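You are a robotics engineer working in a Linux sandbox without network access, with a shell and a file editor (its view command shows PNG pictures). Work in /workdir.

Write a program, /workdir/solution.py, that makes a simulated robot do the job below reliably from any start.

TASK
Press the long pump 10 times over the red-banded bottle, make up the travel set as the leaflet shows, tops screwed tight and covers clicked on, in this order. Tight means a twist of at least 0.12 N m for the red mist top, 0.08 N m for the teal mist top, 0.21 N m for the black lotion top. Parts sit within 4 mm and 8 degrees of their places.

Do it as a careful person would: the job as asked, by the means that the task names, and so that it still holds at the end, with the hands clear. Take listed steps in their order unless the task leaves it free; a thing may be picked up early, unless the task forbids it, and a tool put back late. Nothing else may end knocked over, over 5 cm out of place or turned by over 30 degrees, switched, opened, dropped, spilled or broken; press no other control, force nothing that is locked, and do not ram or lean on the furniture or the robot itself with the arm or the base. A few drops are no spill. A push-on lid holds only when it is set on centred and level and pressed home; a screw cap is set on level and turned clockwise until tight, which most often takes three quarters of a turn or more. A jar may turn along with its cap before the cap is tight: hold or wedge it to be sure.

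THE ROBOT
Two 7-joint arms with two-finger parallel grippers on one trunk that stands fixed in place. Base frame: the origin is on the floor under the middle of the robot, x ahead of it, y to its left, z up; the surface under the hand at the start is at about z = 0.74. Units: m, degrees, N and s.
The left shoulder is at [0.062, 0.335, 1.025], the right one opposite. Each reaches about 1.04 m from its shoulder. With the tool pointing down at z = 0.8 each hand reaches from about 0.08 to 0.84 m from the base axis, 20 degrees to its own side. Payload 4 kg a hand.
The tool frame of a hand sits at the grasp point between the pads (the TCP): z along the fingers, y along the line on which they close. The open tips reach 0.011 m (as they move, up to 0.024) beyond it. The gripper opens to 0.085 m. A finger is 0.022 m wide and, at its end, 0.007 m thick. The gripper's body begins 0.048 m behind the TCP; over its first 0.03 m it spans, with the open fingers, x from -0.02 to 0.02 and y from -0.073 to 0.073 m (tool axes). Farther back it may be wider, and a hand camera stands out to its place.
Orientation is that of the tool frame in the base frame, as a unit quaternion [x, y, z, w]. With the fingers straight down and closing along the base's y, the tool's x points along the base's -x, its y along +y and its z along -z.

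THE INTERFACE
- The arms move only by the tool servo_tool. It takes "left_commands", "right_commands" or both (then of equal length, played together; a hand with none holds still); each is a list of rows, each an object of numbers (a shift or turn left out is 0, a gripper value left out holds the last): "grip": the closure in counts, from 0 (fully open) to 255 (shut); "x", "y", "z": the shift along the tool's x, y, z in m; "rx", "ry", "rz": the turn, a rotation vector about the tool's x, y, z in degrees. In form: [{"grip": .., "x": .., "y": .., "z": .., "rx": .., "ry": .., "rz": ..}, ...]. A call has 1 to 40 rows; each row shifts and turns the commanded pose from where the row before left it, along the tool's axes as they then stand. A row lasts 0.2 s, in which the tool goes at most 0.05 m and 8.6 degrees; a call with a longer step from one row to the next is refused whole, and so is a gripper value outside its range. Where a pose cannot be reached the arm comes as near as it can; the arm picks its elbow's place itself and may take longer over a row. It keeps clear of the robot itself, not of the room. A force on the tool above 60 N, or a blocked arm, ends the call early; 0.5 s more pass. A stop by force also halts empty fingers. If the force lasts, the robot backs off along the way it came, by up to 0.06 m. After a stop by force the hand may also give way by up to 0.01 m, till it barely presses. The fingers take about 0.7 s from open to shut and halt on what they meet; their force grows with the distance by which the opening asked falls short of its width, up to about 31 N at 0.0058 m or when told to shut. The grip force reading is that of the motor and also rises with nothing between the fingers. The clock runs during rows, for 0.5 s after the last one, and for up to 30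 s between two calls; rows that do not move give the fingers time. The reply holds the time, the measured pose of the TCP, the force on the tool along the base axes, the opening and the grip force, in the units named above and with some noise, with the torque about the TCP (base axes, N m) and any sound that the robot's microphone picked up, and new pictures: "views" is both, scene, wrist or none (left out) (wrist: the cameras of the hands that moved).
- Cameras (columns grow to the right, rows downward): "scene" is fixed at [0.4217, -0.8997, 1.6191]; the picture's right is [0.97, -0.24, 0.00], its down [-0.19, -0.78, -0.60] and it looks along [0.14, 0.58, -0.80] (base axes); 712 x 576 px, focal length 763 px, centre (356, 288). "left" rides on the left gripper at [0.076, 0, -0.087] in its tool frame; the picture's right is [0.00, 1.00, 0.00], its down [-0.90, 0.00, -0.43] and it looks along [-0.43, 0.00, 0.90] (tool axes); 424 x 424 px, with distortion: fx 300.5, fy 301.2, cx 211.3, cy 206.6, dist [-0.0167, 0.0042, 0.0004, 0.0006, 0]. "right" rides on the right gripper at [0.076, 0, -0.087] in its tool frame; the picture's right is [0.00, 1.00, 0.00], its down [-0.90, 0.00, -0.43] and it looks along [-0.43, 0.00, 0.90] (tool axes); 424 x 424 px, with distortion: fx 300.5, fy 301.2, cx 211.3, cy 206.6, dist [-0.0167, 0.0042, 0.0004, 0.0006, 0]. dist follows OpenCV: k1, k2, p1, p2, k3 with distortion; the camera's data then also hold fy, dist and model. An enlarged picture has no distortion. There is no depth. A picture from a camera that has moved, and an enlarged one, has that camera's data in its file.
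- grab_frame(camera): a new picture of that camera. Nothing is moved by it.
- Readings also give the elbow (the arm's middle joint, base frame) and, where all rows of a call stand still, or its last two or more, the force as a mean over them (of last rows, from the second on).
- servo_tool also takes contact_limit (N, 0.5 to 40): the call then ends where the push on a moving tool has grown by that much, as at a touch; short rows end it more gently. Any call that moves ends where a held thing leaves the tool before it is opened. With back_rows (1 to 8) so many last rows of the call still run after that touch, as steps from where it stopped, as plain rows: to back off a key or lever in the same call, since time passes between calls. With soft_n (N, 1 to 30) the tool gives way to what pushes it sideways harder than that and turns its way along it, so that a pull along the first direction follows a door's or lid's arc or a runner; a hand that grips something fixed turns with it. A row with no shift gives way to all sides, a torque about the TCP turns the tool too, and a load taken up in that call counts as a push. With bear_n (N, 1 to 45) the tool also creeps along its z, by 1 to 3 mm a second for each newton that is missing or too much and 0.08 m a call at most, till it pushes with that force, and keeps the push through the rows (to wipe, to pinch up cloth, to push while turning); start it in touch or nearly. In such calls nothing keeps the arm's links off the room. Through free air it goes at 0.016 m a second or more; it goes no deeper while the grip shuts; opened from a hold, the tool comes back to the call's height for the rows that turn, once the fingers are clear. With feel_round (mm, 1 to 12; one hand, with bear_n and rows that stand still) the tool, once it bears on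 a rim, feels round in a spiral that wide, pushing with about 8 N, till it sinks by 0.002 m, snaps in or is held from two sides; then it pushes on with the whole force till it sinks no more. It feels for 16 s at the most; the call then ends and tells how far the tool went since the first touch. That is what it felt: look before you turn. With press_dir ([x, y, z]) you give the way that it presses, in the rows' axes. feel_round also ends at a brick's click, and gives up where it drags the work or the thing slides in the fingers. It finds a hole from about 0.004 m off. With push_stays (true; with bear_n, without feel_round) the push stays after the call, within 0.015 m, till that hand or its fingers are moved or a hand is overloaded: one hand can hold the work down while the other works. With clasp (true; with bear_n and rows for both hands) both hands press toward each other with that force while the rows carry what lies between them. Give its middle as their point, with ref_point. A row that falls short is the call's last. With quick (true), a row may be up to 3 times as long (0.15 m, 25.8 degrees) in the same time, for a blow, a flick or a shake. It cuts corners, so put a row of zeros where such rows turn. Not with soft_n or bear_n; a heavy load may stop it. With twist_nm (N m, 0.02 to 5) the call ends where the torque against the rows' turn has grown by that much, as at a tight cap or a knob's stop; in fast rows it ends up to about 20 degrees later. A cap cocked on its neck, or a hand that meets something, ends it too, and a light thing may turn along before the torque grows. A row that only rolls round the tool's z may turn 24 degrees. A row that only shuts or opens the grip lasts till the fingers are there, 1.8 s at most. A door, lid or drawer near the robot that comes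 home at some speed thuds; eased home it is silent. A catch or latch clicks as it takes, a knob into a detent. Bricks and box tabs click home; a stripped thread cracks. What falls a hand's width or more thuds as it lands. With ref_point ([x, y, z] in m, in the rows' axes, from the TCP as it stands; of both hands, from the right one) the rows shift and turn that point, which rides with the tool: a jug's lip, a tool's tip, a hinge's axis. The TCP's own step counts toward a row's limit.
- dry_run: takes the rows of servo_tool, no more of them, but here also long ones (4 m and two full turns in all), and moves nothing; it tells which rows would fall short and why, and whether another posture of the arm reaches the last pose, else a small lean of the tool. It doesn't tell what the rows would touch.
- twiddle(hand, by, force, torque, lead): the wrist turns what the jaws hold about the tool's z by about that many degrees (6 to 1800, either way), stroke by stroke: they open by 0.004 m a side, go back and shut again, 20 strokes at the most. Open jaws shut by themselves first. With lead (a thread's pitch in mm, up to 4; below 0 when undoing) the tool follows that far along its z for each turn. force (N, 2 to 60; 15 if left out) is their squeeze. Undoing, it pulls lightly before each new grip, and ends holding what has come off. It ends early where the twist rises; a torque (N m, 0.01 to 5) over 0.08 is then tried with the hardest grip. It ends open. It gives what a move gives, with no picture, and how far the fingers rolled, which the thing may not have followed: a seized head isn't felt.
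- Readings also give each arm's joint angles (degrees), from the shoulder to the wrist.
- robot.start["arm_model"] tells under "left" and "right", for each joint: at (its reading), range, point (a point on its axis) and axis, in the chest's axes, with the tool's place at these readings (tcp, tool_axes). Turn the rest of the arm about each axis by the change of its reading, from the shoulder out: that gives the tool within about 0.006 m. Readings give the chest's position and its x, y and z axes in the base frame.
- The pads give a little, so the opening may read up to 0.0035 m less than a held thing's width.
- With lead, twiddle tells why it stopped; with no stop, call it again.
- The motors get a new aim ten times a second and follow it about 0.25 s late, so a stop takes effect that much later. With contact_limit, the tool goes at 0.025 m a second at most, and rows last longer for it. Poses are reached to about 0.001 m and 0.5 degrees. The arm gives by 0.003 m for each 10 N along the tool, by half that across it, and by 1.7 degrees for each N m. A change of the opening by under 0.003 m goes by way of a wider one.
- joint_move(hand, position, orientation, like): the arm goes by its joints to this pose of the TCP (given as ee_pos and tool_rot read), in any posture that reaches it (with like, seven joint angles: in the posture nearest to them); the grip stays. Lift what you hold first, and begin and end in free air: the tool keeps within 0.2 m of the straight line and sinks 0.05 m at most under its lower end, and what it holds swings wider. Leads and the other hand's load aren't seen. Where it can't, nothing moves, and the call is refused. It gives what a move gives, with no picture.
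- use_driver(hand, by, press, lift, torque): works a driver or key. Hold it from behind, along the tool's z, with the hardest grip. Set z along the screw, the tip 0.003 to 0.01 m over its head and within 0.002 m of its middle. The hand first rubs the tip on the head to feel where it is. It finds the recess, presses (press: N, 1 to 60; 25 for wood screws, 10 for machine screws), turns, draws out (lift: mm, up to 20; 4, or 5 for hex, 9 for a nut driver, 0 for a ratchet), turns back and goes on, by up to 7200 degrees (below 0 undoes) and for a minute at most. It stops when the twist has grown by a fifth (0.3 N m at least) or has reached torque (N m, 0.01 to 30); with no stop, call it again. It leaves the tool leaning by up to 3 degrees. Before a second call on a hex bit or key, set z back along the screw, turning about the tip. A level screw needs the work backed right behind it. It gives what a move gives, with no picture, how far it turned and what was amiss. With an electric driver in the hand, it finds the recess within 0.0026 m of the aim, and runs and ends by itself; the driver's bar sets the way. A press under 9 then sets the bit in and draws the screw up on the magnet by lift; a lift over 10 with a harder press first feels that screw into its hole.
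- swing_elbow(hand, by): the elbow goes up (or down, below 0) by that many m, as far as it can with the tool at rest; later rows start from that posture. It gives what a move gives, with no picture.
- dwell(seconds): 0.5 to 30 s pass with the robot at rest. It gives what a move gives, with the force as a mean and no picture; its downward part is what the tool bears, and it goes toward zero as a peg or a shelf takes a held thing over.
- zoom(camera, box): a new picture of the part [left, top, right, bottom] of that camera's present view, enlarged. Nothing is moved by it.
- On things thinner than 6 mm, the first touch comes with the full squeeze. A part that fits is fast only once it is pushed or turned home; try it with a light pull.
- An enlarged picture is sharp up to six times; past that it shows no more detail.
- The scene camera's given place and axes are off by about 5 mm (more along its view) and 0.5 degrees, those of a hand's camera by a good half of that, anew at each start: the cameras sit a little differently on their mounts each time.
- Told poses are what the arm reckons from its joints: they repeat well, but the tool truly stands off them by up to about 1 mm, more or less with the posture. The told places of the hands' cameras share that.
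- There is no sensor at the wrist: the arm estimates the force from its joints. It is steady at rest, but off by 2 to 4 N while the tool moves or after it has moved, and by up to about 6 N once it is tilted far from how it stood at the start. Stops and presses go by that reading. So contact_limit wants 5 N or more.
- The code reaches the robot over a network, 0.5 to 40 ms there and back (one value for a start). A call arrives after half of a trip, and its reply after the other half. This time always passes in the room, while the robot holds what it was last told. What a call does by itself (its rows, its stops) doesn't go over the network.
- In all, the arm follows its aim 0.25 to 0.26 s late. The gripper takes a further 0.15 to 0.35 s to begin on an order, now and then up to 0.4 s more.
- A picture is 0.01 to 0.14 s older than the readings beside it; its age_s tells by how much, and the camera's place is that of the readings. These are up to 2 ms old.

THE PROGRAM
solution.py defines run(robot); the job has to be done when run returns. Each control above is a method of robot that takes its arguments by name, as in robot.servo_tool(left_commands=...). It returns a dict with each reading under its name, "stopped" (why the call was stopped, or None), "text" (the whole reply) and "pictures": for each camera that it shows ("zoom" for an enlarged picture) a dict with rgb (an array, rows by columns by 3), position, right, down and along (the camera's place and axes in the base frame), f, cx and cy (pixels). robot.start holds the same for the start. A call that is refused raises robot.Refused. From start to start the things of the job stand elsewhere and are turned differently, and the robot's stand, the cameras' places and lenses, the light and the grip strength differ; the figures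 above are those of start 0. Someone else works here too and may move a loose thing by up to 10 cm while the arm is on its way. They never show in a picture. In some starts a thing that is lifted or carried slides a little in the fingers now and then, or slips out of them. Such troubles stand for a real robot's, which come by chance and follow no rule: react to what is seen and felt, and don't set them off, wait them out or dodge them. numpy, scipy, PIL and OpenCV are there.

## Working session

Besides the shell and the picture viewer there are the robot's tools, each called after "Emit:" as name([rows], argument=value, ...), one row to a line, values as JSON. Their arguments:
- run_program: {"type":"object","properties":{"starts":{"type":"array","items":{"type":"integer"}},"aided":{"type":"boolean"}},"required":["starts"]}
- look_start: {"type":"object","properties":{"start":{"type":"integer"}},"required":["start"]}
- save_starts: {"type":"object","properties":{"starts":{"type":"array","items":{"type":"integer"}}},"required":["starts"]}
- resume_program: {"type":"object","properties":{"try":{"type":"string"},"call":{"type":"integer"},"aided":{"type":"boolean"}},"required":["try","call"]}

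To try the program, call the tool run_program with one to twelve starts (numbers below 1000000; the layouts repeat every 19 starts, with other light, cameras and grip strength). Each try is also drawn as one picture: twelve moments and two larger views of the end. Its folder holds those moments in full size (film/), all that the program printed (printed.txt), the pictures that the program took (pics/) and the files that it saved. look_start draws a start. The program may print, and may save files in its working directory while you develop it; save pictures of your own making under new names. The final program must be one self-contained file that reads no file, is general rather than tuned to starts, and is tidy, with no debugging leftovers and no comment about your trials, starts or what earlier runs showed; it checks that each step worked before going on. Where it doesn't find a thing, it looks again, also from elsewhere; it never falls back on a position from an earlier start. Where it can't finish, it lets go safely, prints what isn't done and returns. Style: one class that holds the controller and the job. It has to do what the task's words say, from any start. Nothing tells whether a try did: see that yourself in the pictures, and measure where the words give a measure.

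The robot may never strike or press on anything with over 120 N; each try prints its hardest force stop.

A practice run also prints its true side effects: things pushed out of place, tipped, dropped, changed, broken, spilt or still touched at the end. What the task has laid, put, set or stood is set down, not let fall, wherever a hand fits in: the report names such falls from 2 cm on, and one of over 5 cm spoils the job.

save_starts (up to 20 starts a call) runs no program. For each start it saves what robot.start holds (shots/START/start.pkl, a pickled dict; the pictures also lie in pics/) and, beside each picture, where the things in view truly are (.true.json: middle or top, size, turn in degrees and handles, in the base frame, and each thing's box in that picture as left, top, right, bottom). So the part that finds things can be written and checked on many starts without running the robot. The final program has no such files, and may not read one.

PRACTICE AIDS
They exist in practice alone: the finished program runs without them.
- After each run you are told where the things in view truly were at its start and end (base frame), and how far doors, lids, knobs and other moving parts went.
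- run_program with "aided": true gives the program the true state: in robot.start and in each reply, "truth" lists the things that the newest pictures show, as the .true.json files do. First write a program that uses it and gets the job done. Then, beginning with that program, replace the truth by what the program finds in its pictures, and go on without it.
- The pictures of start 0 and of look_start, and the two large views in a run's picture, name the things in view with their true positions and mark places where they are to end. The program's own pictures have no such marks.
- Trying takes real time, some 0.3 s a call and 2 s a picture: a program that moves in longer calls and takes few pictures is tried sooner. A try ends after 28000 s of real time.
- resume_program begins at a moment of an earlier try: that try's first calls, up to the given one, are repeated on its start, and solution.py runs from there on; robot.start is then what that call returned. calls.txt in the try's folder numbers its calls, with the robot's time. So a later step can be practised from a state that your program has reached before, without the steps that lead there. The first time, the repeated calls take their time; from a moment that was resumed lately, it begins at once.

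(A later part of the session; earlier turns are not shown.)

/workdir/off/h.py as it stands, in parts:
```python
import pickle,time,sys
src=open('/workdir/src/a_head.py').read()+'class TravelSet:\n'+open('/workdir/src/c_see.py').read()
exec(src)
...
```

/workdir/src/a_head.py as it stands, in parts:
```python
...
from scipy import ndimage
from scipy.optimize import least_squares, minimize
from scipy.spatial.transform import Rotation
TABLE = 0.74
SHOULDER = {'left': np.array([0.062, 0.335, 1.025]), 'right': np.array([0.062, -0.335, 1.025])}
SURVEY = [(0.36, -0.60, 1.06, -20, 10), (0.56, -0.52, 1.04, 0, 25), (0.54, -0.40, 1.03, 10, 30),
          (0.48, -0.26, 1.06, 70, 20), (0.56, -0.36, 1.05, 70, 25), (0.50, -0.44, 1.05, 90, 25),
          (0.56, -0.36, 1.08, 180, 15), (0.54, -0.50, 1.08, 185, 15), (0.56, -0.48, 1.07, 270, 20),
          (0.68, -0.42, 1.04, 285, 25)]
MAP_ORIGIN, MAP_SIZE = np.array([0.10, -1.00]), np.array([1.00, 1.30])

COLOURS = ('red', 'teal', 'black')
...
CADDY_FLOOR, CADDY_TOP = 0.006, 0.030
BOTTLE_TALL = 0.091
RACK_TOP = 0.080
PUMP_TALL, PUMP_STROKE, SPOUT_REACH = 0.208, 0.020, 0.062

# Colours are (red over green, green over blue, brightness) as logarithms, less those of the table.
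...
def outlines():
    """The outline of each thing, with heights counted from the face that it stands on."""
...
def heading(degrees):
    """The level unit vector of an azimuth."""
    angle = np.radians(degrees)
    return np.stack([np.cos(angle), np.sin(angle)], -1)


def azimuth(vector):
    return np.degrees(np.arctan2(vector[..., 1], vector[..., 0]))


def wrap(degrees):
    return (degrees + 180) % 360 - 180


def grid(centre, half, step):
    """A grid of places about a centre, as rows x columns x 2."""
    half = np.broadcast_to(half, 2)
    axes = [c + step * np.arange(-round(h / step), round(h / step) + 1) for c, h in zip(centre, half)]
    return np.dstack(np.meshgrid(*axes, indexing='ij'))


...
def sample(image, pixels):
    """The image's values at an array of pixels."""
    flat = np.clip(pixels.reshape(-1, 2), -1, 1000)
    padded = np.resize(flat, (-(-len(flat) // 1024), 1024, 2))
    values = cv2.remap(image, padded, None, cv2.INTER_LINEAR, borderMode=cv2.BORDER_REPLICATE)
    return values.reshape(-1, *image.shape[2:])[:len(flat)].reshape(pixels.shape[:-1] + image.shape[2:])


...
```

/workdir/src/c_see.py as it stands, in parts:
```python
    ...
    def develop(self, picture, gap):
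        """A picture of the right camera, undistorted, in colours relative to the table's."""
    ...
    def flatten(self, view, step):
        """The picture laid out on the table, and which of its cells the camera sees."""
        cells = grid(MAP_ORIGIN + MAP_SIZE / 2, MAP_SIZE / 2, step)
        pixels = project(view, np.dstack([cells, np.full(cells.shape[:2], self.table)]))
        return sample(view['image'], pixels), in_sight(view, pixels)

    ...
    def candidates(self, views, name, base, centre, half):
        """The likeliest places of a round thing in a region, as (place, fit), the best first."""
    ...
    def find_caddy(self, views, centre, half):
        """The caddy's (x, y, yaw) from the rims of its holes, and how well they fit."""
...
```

View /workdir/v/a.png

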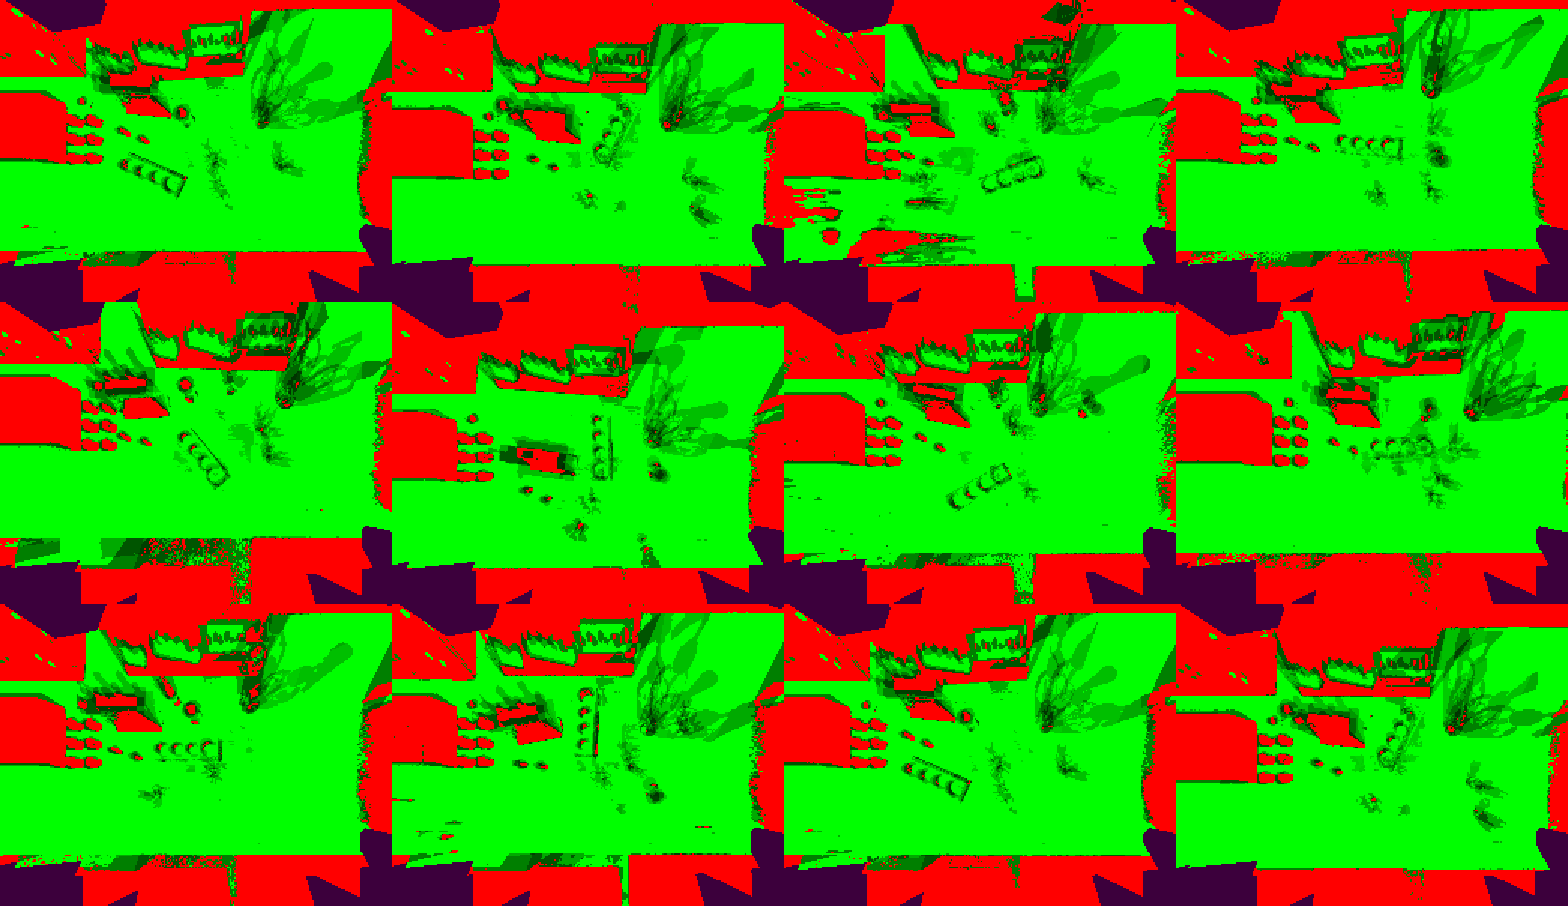

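```bash
cd /workdir && python3 - <<'E'
s=open('src/a_head.py').read()
s=s.replace('''(0.56, -0.36, 1.08, 180, 15), (0.54, -0.50, 1.08, 185, 15), (0.56, -0.48, 1.07, 270, 20),
          (0.68, -0.42, 1.04, 285, 25)]''','''(0.54, -0.50, 1.08, 175, 15), (0.56, -0.36, 1.08, 190, 15), (0.44, -0.06, 1.05, 270, 0),
          (0.56, -0.48, 1.07, 270, 20), (0.68, -0.42, 1.04, 285, 25)]
LEFT_WAIT = np.array([0.42, 0.14, 0.92, 90, -80])
LEFT_POSTURE = [35, 65, 0, 110, 45, -75, 0]''')
s=s.replace("MAP_ORIGIN, MAP_SIZE = np.array([0.10, -1.00]), np.array([1.00, 1.30])","MAP_ORIGIN, MAP_SIZE, MAP_STEP = np.array([0.10, -1.00]), np.array([1.00, 1.30]), 0.005\nWORK_MIDDLE, WORK_HALF = np.array([0.58, -0.42]), np.array([0.34, 0.46])")
s=s.replace('''PUMP_TALL, PUMP_STROKE, SPOUT_REACH = 0.208, 0.020, 0.062
''','''PUMP_TALL, PUMP_STROKE, SPOUT_REACH, PUMP_PRESSES = 0.208, 0.020, 0.062, 10
TUBE_LONG = 0.073
THREAD_PITCH = 0.003
TOP_SET, TOP_TIGHT = 0.0852, 0.0808     # a top's collar over its bottle's foot
COVER_SEAT = 0.0145                     # a cover's rim over the foot of its top's collar
TWIST = {'red': 0.12, 'teal': 0.08, 'black': 0.21}

# How each kind of thing is gripped: its width, the room beside each finger, how far the finger
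# tips reach past its axis, and the height over its foot that the fingers stay above.
GRIPS = {'bottle': (0.031, 0.008, 0.016, 0.047), 'top': (0.023, 0.006, 0.006, 0.002),
         'cover': (0.0185, 0.009, 0.009, 0.010), 'jar': (0.042, 0.008, 0.008, 0.027),
         'caddy': (0.068, 0.008, 0.012, 0.007)}
# The least likeness at which a kind of thing counts as seen.
SURE = {'bottle': 0.18, 'top': 0.35, 'cover': 0.5, 'jar': 0.35, 'pump': 0.3, 'caddy': 0.45}
# Upright parts of each kind: (middle along it, half length, half width, rounding, low, high).
PARTS = {'bottle': [(0, 0, 0, 0.0157, 0, 0.076), (0, 0, 0, 0.0105, 0.076, BOTTLE_TALL)],
         'top': [(0, 0, 0, 0.0115, 0, 0.015), (0, 0, 0, 0.008, 0.015, 0.039), (0, 0, 0, 0.002, -TUBE_LONG, 0)],
         'spout': [(0.012, 0.009, 0, 0.006, 0.027, 0.036)],
         'cover': [(0, 0, 0, 0.0095, 0, 0.028)], 'jar': [(0, 0, 0, 0.021, 0, 0.043)],
         'caddy': [(0, 0.1075, 0.034, 0, 0, CADDY_TOP)], 'rack': [(0, 0.035, 0.075, 0, 0, RACK_TOP - 0.002)],
         'pump': [(0, 0, 0, 0.037, 0, 0.140), (0, 0, 0, 0.017, 0.140, 0.170), (0, 0, 0, 0.013, 0.170, PUMP_TALL),
                  (0.032, 0.030, 0, 0.008, 0.190, PUMP_TALL)],
         'leaflet': [(0.1 + 0.5 * low, 0.1, 0.22, 0, low, low + 0.02) for low in np.arange(0, 0.27, 0.02)]}
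''')
s+='''def kind_of(name):
    return name.split()[-1]


def attitude(poses):
    """The tool's rotation at one pose or many."""
    angles = np.asarray(poses, float)[..., 3:5] * [1, -1]
    return Rotation.from_euler('ZY', angles, degrees=True) * Rotation.from_quat([0, 1, 0, 0])


def shifted(poses, level=(0, 0), up=0.0, back=0.0):
    """Poses moved by a level step, upward, and back along the fingers."""
    poses = np.array(poses, float)
    poses[..., :3] += attitude(poses).apply([0, 0, -back]) + [0, 0, up]
    poses[..., :2] += level
    return poses


def densify(path, step, turn):
    """The poses along a path of straight legs, at most a step and a turn apart."""
    legs = [np.array(path[:1], float)]
    for start, end in zip(path, path[1:]):
        change = np.subtract(end, start)
        count = max(np.linalg.norm(change[:3]) / step, np.hypot(*change[3:]) / turn, 1)
        legs.append(np.linspace(start, end, int(np.ceil(count)) + 1)[1:])
    return np.vstack(legs)


def finger_tip(gap):
    """How far the finger tips reach beyond the TCP at an opening."""
    return np.sqrt(0.0575 ** 2 - (gap / 2 - 0.0057) ** 2) - 0.033


def hand_balls(gap):
    """The hand at an opening, as balls (x, y, z, radius) in the tool's frame."""
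    half, tip = gap / 2, finger_tip(gap)
    swing = 0.68 - 9.4 * gap
    knuckle = np.array([0.0306 + 0.0317 * np.cos(swing), -0.083 + 0.0317 * np.sin(swing)])
    joint = np.array([half + 0.0255, tip - 0.0505])
    finger = [(0.0075, half + 0.0035, tip - 0.0035, 0.0035), (0.0075, half + 0.0035, tip - 0.013, 0.0035),
              (0.006, half + 0.006, tip - 0.026, 0.006), (0.006, half + 0.015, tip - 0.039, 0.007),
              (0.006, *joint, 0.007), (0.005, *(joint + knuckle) / 2, 0.008), (0.005, *knuckle, 0.008),
              (0.013, half / 2 + 0.011, tip / 2 - 0.06, 0.007)]
    balls = [(a * x, b * y, z, radius) for x, y, z, radius in finger for a in (-1, 1) for b in (-1, 1)]
    balls += [(0, y, -0.068, 0.02) for y in (-0.02, 0, 0.02)]
    balls += [(0, 0, -0.105, 0.04), (0, 0, -0.14, 0.044), (0, 0, -0.19, 0.048), (0, 0, -0.25, 0.048),
              (0, 0, -0.31, 0.06), (0.076, 0, -0.098, 0.026), (0.055, 0, -0.125, 0.026),
              (0.068, -0.025, -0.165, 0.03), (0.068, 0.025, -0.165, 0.03), (-0.05, 0, -0.105, 0.022)]
    return np.array(balls)


def parts_of(name):
    return PARTS[kind_of(name)] + (PARTS['spout'] if name == 'black top' else [])


def skin_of(name, yaw):
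    """Points on a thing's surface, from the middle of its foot."""
    points = []
    for middle, long, wide, rounding, low, high in parts_of(name):
        for along, side in itertools.product(np.unique(np.linspace(-long, long, 9)), {-wide, wide}):
            ring = ((middle + along) * heading(yaw) + side * heading(yaw + 90)
                    + np.unique(rounding * heading(np.arange(0, 360, 60)), axis=0))
            points += [(*place, height) for place in ring for height in np.linspace(low, high, 3)]
    return np.array(points)


'''
open('src/a_head.py','w').write(s)
E
cat > src/b_move.py <<'E'
class TravelSet:
    """The controller and the job.  A step that cannot go on raises RuntimeError."""

    def __init__(self, robot):
        self.robot = robot
        self.now = dict(robot.start)
        self.shapes = outlines()
        self.mount, self.table = np.zeros(6), TABLE
        self.things = {}        # name: {'place': (x, y), 'base': height of its foot, 'yaw': degrees}
        self.held = None        # the right hand's load: {'name', 'foot': in the tool's frame, 'turn'}
        self.clutter = None     # distances to whatever else stands on the table
        self.table_edge = 0.3
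        self.presses = 0

    # ---------------------------------------------------------------- moving

    def frame(self, hand='right'):
        return np.array(self.now[hand + '_ee_pos'], float), Rotation.from_quat(self.now[hand + '_tool_rot'])

    def pose(self, hand='right'):
        """The hand's pose, with the yaw counted on as the last joint stands."""
        place, rotation = self.frame(hand)
        yaw = azimuth(rotation.apply([0, 1, 0])) - 90
        fingers = rotation.apply([0, 0, 1])
        roll = self.now[hand + '_joint angles'][6]
        near = azimuth(place - SHOULDER[hand]) + 180 + (roll if hand == 'right' else -roll)
        pitch = np.degrees(np.arctan2(fingers[:2] @ heading(yaw), -fingers[2]))
        return np.r_[place, near + wrap(yaw - near), pitch]

    def gap(self, hand='right'):
        return self.now[hand + '_finger_gap']

    def servo(self, hand, rows, **options):
        """Play rows; gives why they were stopped, or None."""
        for first in range(0, len(rows), 40):
            self.now.update(self.robot.servo_tool(**{hand + '_commands': rows[first:first + 40]}, **options))
            if self.now['stopped']:
                break
        return self.now['stopped']

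    def rows(self, hand, path, step, turn):
        """The rows that lead from where the hand is through the poses of a path."""
        poses = densify([self.pose(hand), *path], step, turn)
        rotations = Rotation.concatenate([self.frame(hand)[1], attitude(poses[1:])])
        shifts = rotations[:-1].inv().apply(np.diff(poses[:, :3], axis=0))
        turns = (rotations[:-1].inv() * rotations[1:]).as_rotvec(degrees=True)
        return [dict(zip(('x', 'y', 'z', 'rx', 'ry', 'rz'), map(float, row))) for row in np.c_[shifts, turns]]

    def move(self, path, hand='right', step=0.04, gap=None, **options):
        """Go through poses in straight legs; gives why the hand was stopped, or None."""
        rows = self.rows(hand, path, step, 8.0)
        if gap is not None:
            rows[0]['grip'] = self.counts(gap)
        return self.servo(hand, rows, **options)

    def glide(self, path, hand='right', **options):
        """A move through free air, which nothing should stop."""
        stopped = self.move(path, hand, **options)
        if stopped:
            raise RuntimeError(f'the {hand} hand was stopped: {stopped}')

    def settle(self, pose, hand='right', point=(0, 0, 0)):
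        """Go to a nearby pose, and correct until a point of the tool is where that pose puts it."""
        aim = pose[:3] + attitude(pose).apply(point)
        self.glide([pose], hand, step=0.02)
        for _ in range(3):
            place, rotation = self.frame(hand)
            error = aim - place - rotation.apply(point)
            if np.linalg.norm(error[:2]) < 0.0004 and abs(error[2]) < 0.001:
                break
            self.nudge(error, hand)

    def nudge(self, shift, hand='right', rows=1, **options):
        """Shift the commanded pose by a step in base axes."""
        step = self.frame(hand)[1].inv().apply(shift) / rows
        return self.servo(hand, [dict(zip('xyz', map(float, step)))] * rows, **options)

    @staticmethod
    def counts(gap):
        return int(np.interp(gap, [0, 0.0184, 0.0312, 0.0583, 0.085], [255, 200, 160, 80, 0]))

    def fingers(self, gap, hand='right'):
        self.servo(hand, [{'grip': self.counts(gap)}])

    def in_reach(self, path, hand='right'):
        rows = self.rows(hand, path, 0.15, 40)
        try:
            return 'short' not in self.robot.dry_run(**{hand + '_commands': rows})['text']
        except self.robot.Refused:
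            return False

    # ---------------------------------------------------------------- planning

    def distances(self, points, skip, hand):
        """How far points are from the table, the things on it and the other hand, up to 0.1 m."""
        nearest = np.minimum(points[:, 2] - self.table, 0.1)
        if self.clutter is not None:
            cells = (points - np.r_[MAP_ORIGIN, self.table]) / MAP_STEP
            nearest = np.minimum(nearest, ndimage.map_coordinates(self.clutter, cells.T, order=1, mode='nearest'))
        for name, thing in self.things.items():
            if name in skip or (self.held and name == self.held['name']):
                continue
            offset = points[:, :2] - thing['place']
            close = np.flatnonzero((offset ** 2).sum(1) < (0.45 if name == 'leaflet' else 0.2) ** 2)
            along, side = (offset[close] @ heading(thing['yaw'] + turn) for turn in (0, 90))
            height = points[close, 2] - thing['base']
            for middle, long, wide, rounding, low, high in parts_of(name):
                level = np.hypot(np.maximum(np.abs(along - middle) - long, 0), np.maximum(np.abs(side) - wide, 0))
                upright = np.maximum(np.maximum(low - height, height - high), 0)
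                nearest[close] = np.minimum(nearest[close], np.hypot(np.maximum(level - rounding, 0), upright))
        other = 'left' if hand == 'right' else 'right'
        if other not in skip:
            place, rotation = self.frame(other)
            balls = hand_balls(self.gap(other))
            close = np.flatnonzero(np.linalg.norm(points - place - rotation.apply([0, 0, -0.15]), axis=1) < 0.32)
            apart = cdist(points[close], place + rotation.apply(balls[:, :3])) - balls[:, 3]
            nearest[close] = np.minimum(nearest[close], apart.min(1))
        return nearest

    def room(self, poses, balls, skip=(), hand='right'):
        """The least clearance of the balls at each pose."""
        poses = np.atleast_2d(poses)
        points = poses[:, None, :3] + balls[:, :3] @ attitude(poses).as_matrix().transpose(0, 2, 1)
        return (self.distances(points.reshape(-1, 3), skip, hand).reshape(len(poses), -1) - balls[:, 3]).min(1)

    @staticmethod
    def strain(poses, hand='right'):
        """How near the arm is to its limits at each pose: 0 at ease, 1 at about the limit."""
        poses = np.atleast_2d(poses)
        fingers = attitude(poses).apply([0, 0, 1])
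        wrist = poses[:, :3] - 0.3095 * fingers - SHOULDER[hand]
        span = np.linalg.norm(wrist, axis=1)
        limits = [(span - 0.67) / 0.06, (0.32 - span) / 0.06, np.zeros(len(poses))]
        if hand == 'right':
            dip = np.arccos(np.clip((span ** 2 - 0.078) / (0.629 * span), -1, 1)) - np.arcsin(wrist[:, 2] / span)
            forearm = np.c_[heading(azimuth(wrist)) * np.cos(dip)[:, None], -np.sin(dip)]
            bend = np.degrees(np.arccos(np.clip((forearm * fingers).sum(1), -1, 1)))
            limits += [(np.abs(poses[:, 3] - azimuth(wrist) - 180) - 150) / 40, (bend - 100) / 17]
        return np.max(limits, 0)

    def hazard(self, poses, balls, skip=(), hand='right'):
        """A cost for each pose that grows as it nears things or the arm's limits; inf if it won't do."""
        room, strain = self.room(poses, balls, skip, hand), self.strain(poses, hand)
        cost = 0.004 / np.maximum(room, 1e-4) * np.clip(1 - room / 0.03, 0, 1) + 0.5 * strain ** 2
        return np.where((room > 0.001) & (strain < 1), cost, np.inf)

    def load_balls(self):
        """The held thing as points in the tool's frame."""
        pose = self.pose()
        skin = attitude(pose).inv().apply(skin_of(self.held['name'], pose[3] + self.held['turn']))
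        return np.c_[skin + self.held['foot'], np.zeros(len(skin))]

    def travel(self, goal, hand='right', gap=None):
        """Go to a pose by a way that keeps clear of everything, rising or drawing back as needed."""
        start = self.pose(hand)
        balls = hand_balls(max(self.gap(hand), gap or 0))
        loaded = hand == 'right' and self.held
        if loaded:
            balls = np.vstack([balls, self.load_balls()])

        def exits(pose):
            inward = SHOULDER[hand][:2] - pose[:2]
            aside = [(0, 0), -0.07 * heading(pose[3]) * np.sign(pose[4] + 1), 0.12 * inward / np.linalg.norm(inward)]
            ways = [shifted(pose, level, up) for level in aside for up in (0, 0.04, 0.08, 0.13, 0.19)]
            return [(way, toll(pose, way)) for way in ways]

        def toll(a, b):
            poses = densify([a, b], 0.012, 6)[1:]
            loose = np.minimum(np.linalg.norm(poses[:, :3] - start[:3], axis=1), 0.01) < 0.01
            costs = np.where(loose, 0, self.hazard(poses, balls, hand=hand))
            return np.linalg.norm(b[:3] - a[:3]) + 0.1 * costs.sum()

        pairs = sorted(((cost + more + np.linalg.norm(a[:3] - b[:3]), i, a, b, cost + more) for i, ((a, cost), (b, more))
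                        in enumerate(itertools.product(exits(start), exits(goal)))), key=lambda pair: pair[:2])
        ways = []
        for least, _, a, b, ends in pairs:
            if least > (ways[2][0] if len(ways) > 2 else 99):
                break
            ways = sorted(ways + [(ends + toll(a, b), [a, b, goal])], key=lambda way: way[0])
        for cost, path in ways[:12]:
            path = [b for a, b in zip([start] + path, path) if np.abs(b - a).max() > 1e-6] or [goal]
            if np.isfinite(cost) and self.in_reach(path, hand):
                return self.glide(path, hand, step=0.025 if loaded else 0.04, gap=gap)
        raise RuntimeError(f'the {hand} hand has no clear way')

E
cat >> src/c_see.py <<'E'
    def look(self):
        """A picture from the right hand at rest; things that it shows to have moved are noted."""
        self.servo('right', [{}], views='wrist')
        return self.develop(self.now['pictures']['right'], self.gap())

    def outlook(self, name, turns):
        """Pictures of a thing from around and above, as far as the arm gets there."""
        thing, views = self.things[name], []
        target = np.r_[thing['place'], thing['base'] + (0.19 if name == 'pump' else 0.03)]
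        outward = azimuth(target - SHOULDER['right'])
        flip = self.pose()[3] - outward > 180
        for turn in turns:
            yaw = outward + (360 - turn if flip else turn)
            poses = np.array([[*(target[:2] - back * heading(yaw)), max(target[2] + 0.12, 0.99) + rise, yaw, pitch]
                              for back in (0.0, 0.05, 0.1) for rise in (0, 0.04) for pitch in (10, 20, 30)])
            costs = self.hazard(poses, hand_balls(0.085)) + 0.01 * np.arange(len(poses))
            try:
                self.travel(poses[costs.argmin()], gap=None if self.held else 0.085)
            except RuntimeError:
                continue
            views.append(self.look())
        return views

    def spot(self, name, views, centre, half):
        """Look for a thing in a region of the views; notes its place and tells whether it shows."""
        kind = kind_of(name)
        base = self.things[name]['base'] if name in self.things else self.table + RACK_TOP * (kind == 'top')
        yaw = self.things[name]['yaw'] if name in self.things else 0.0
        if kind == 'caddy':
            found, fit = self.find_caddy(views, centre, half)
            options = [(found[:2], fit)]
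            yaw = found[2]
        else:
            others = [thing['place'] for other, thing in self.things.items()
                      if other != name and kind_of(other) in ('bottle', 'cover', 'jar', 'pump')
                      and abs(thing['base'] - base) < 0.003 and not (self.held and self.held['name'] == other)]
            options = [(place, fit) for place, fit in self.candidates(views, name, base, centre, half)
                       if all(np.linalg.norm(place - other) > 0.018 for other in others)]
        if not options or options[0][1] < SURE[kind]:
            return False
        self.things[name] = {'place': options[0][0], 'base': base, 'yaw': yaw}
        if kind == 'top' and base < self.table + RACK_TOP + 0.002:
            self.note_rack()
        return True

    def note_rack(self):
        """Place the rack by the tops that stand in it; they face the robot."""
        names = [tint + ' top' for tint in COLOURS]
        if 'rack' not in self.things and all(name in self.things for name in names):
            places = np.array([self.things[name]['place'] for name in names])
            across = np.linalg.svd(places - places.mean(0))[2][1]
            yaw = azimuth(across * np.sign(-across[0]))
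            self.things['rack'] = {'place': places.mean(0), 'base': self.table, 'yaw': yaw}
            for name in names:
                self.things[name]['yaw'] = yaw

    def search(self, name):
        """Look for a thing that isn't where it was: around its last place, then all over the table."""
        views = self.outlook(name, (25, 70, 120))
        if views and self.spot(name, views, self.things[name]['place'], 0.14):
            return
        for pose in SURVEY:
            self.travel(np.array(pose, float))
            views.append(self.look())
        if not self.spot(name, views, WORK_MIDDLE, WORK_HALF):
            raise RuntimeError(f'the {name} is not to be found')

    def map_table(self, views):
        """Find the table's near edge, the leaflet, and whatever else stands about."""
        cells = grid(MAP_ORIGIN + MAP_SIZE / 2, MAP_SIZE / 2, MAP_STEP)
        wood = seen = 0
        for view in views:
            image, inside = self.flatten(view, MAP_STEP)
            wood = wood + (inside & (np.abs(image[..., 0] - 0.01) < 0.12) & (np.abs(image[..., 1] - 0.06) < 0.29)
                           & (image[..., 2] > -0.9))
            seen = seen + inside
        share = wood / np.maximum(seen, 1)
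        rise = np.convolve(share[:70, 40:200].mean(1), [1, 1, 1, -1, -1, -1], 'valid')
        self.table_edge = MAP_ORIGIN[0] + MAP_STEP * (rise.argmax() + 2.5)

        feet = grid((0.82, -0.42), (0.2, 0.22), MAP_STEP).reshape(-1, 2)
        best = (0.3, None)
        for yaw in range(-24, 25, 2):
            line = feet[:, None] + np.linspace(-0.2, 0.2, 21)[:, None] * heading(yaw + 90)
            before, behind = (sample(np.float32(share), np.float32((line + step * heading(yaw) - MAP_ORIGIN) / MAP_STEP)[..., ::-1])
                              for step in (-0.008, 0.008))
            fits = (before - behind).mean(1)
            if fits.max() > best[0]:
                best = fits.max(), {'place': feet[fits.argmax()], 'base': self.table, 'yaw': yaw}
        if best[1]:
            self.things['leaflet'] = best[1]

        self.clutter = None
        known = self.distances(np.c_[cells.reshape(-1, 2), np.full(share.size, self.table + 0.1)], ('left',), 'right')
        footing = np.min([self.footing(name, cells) for name in self.things], 0)
        taken = (wood == 0) & (cells[..., 0] > self.table_edge + 0.015) & (footing > 0.012)
        taken = ndimage.binary_opening(taken, np.ones((3, 3)))
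        depth = ndimage.distance_transform_edt(taken) * MAP_STEP
        height = np.where(taken, np.clip(0.03 + 4 * (depth - 0.02), 0.03, 0.11), -1)
        solid = np.arange(0, 0.24, MAP_STEP) <= height[..., None]
        self.clutter = np.float32(ndimage.distance_transform_edt(~solid) * MAP_STEP - MAP_STEP / 2)

    def footing(self, name, places):
        """How far places on the table are from a thing, seen from above."""
        thing = self.things[name]
        along, side = ((places - thing['place']) @ heading(thing['yaw'] + turn) for turn in (0, 90))
        return np.min([np.hypot(np.maximum(np.abs(along - middle) - long, 0), np.maximum(np.abs(side) - wide, 0))
                       - rounding for middle, long, wide, rounding, _, _ in parts_of(name)], 0)

E
sed -i "/known = self.distances/d; /^        self.clutter = None$/d" src/c_see.py
sed -i 's/from scipy.optimize import least_squares, minimize/from scipy.optimize import least_squares\nfrom scipy.spatial.distance import cdist/' src/a_head.py
```

```text
(no output)
```

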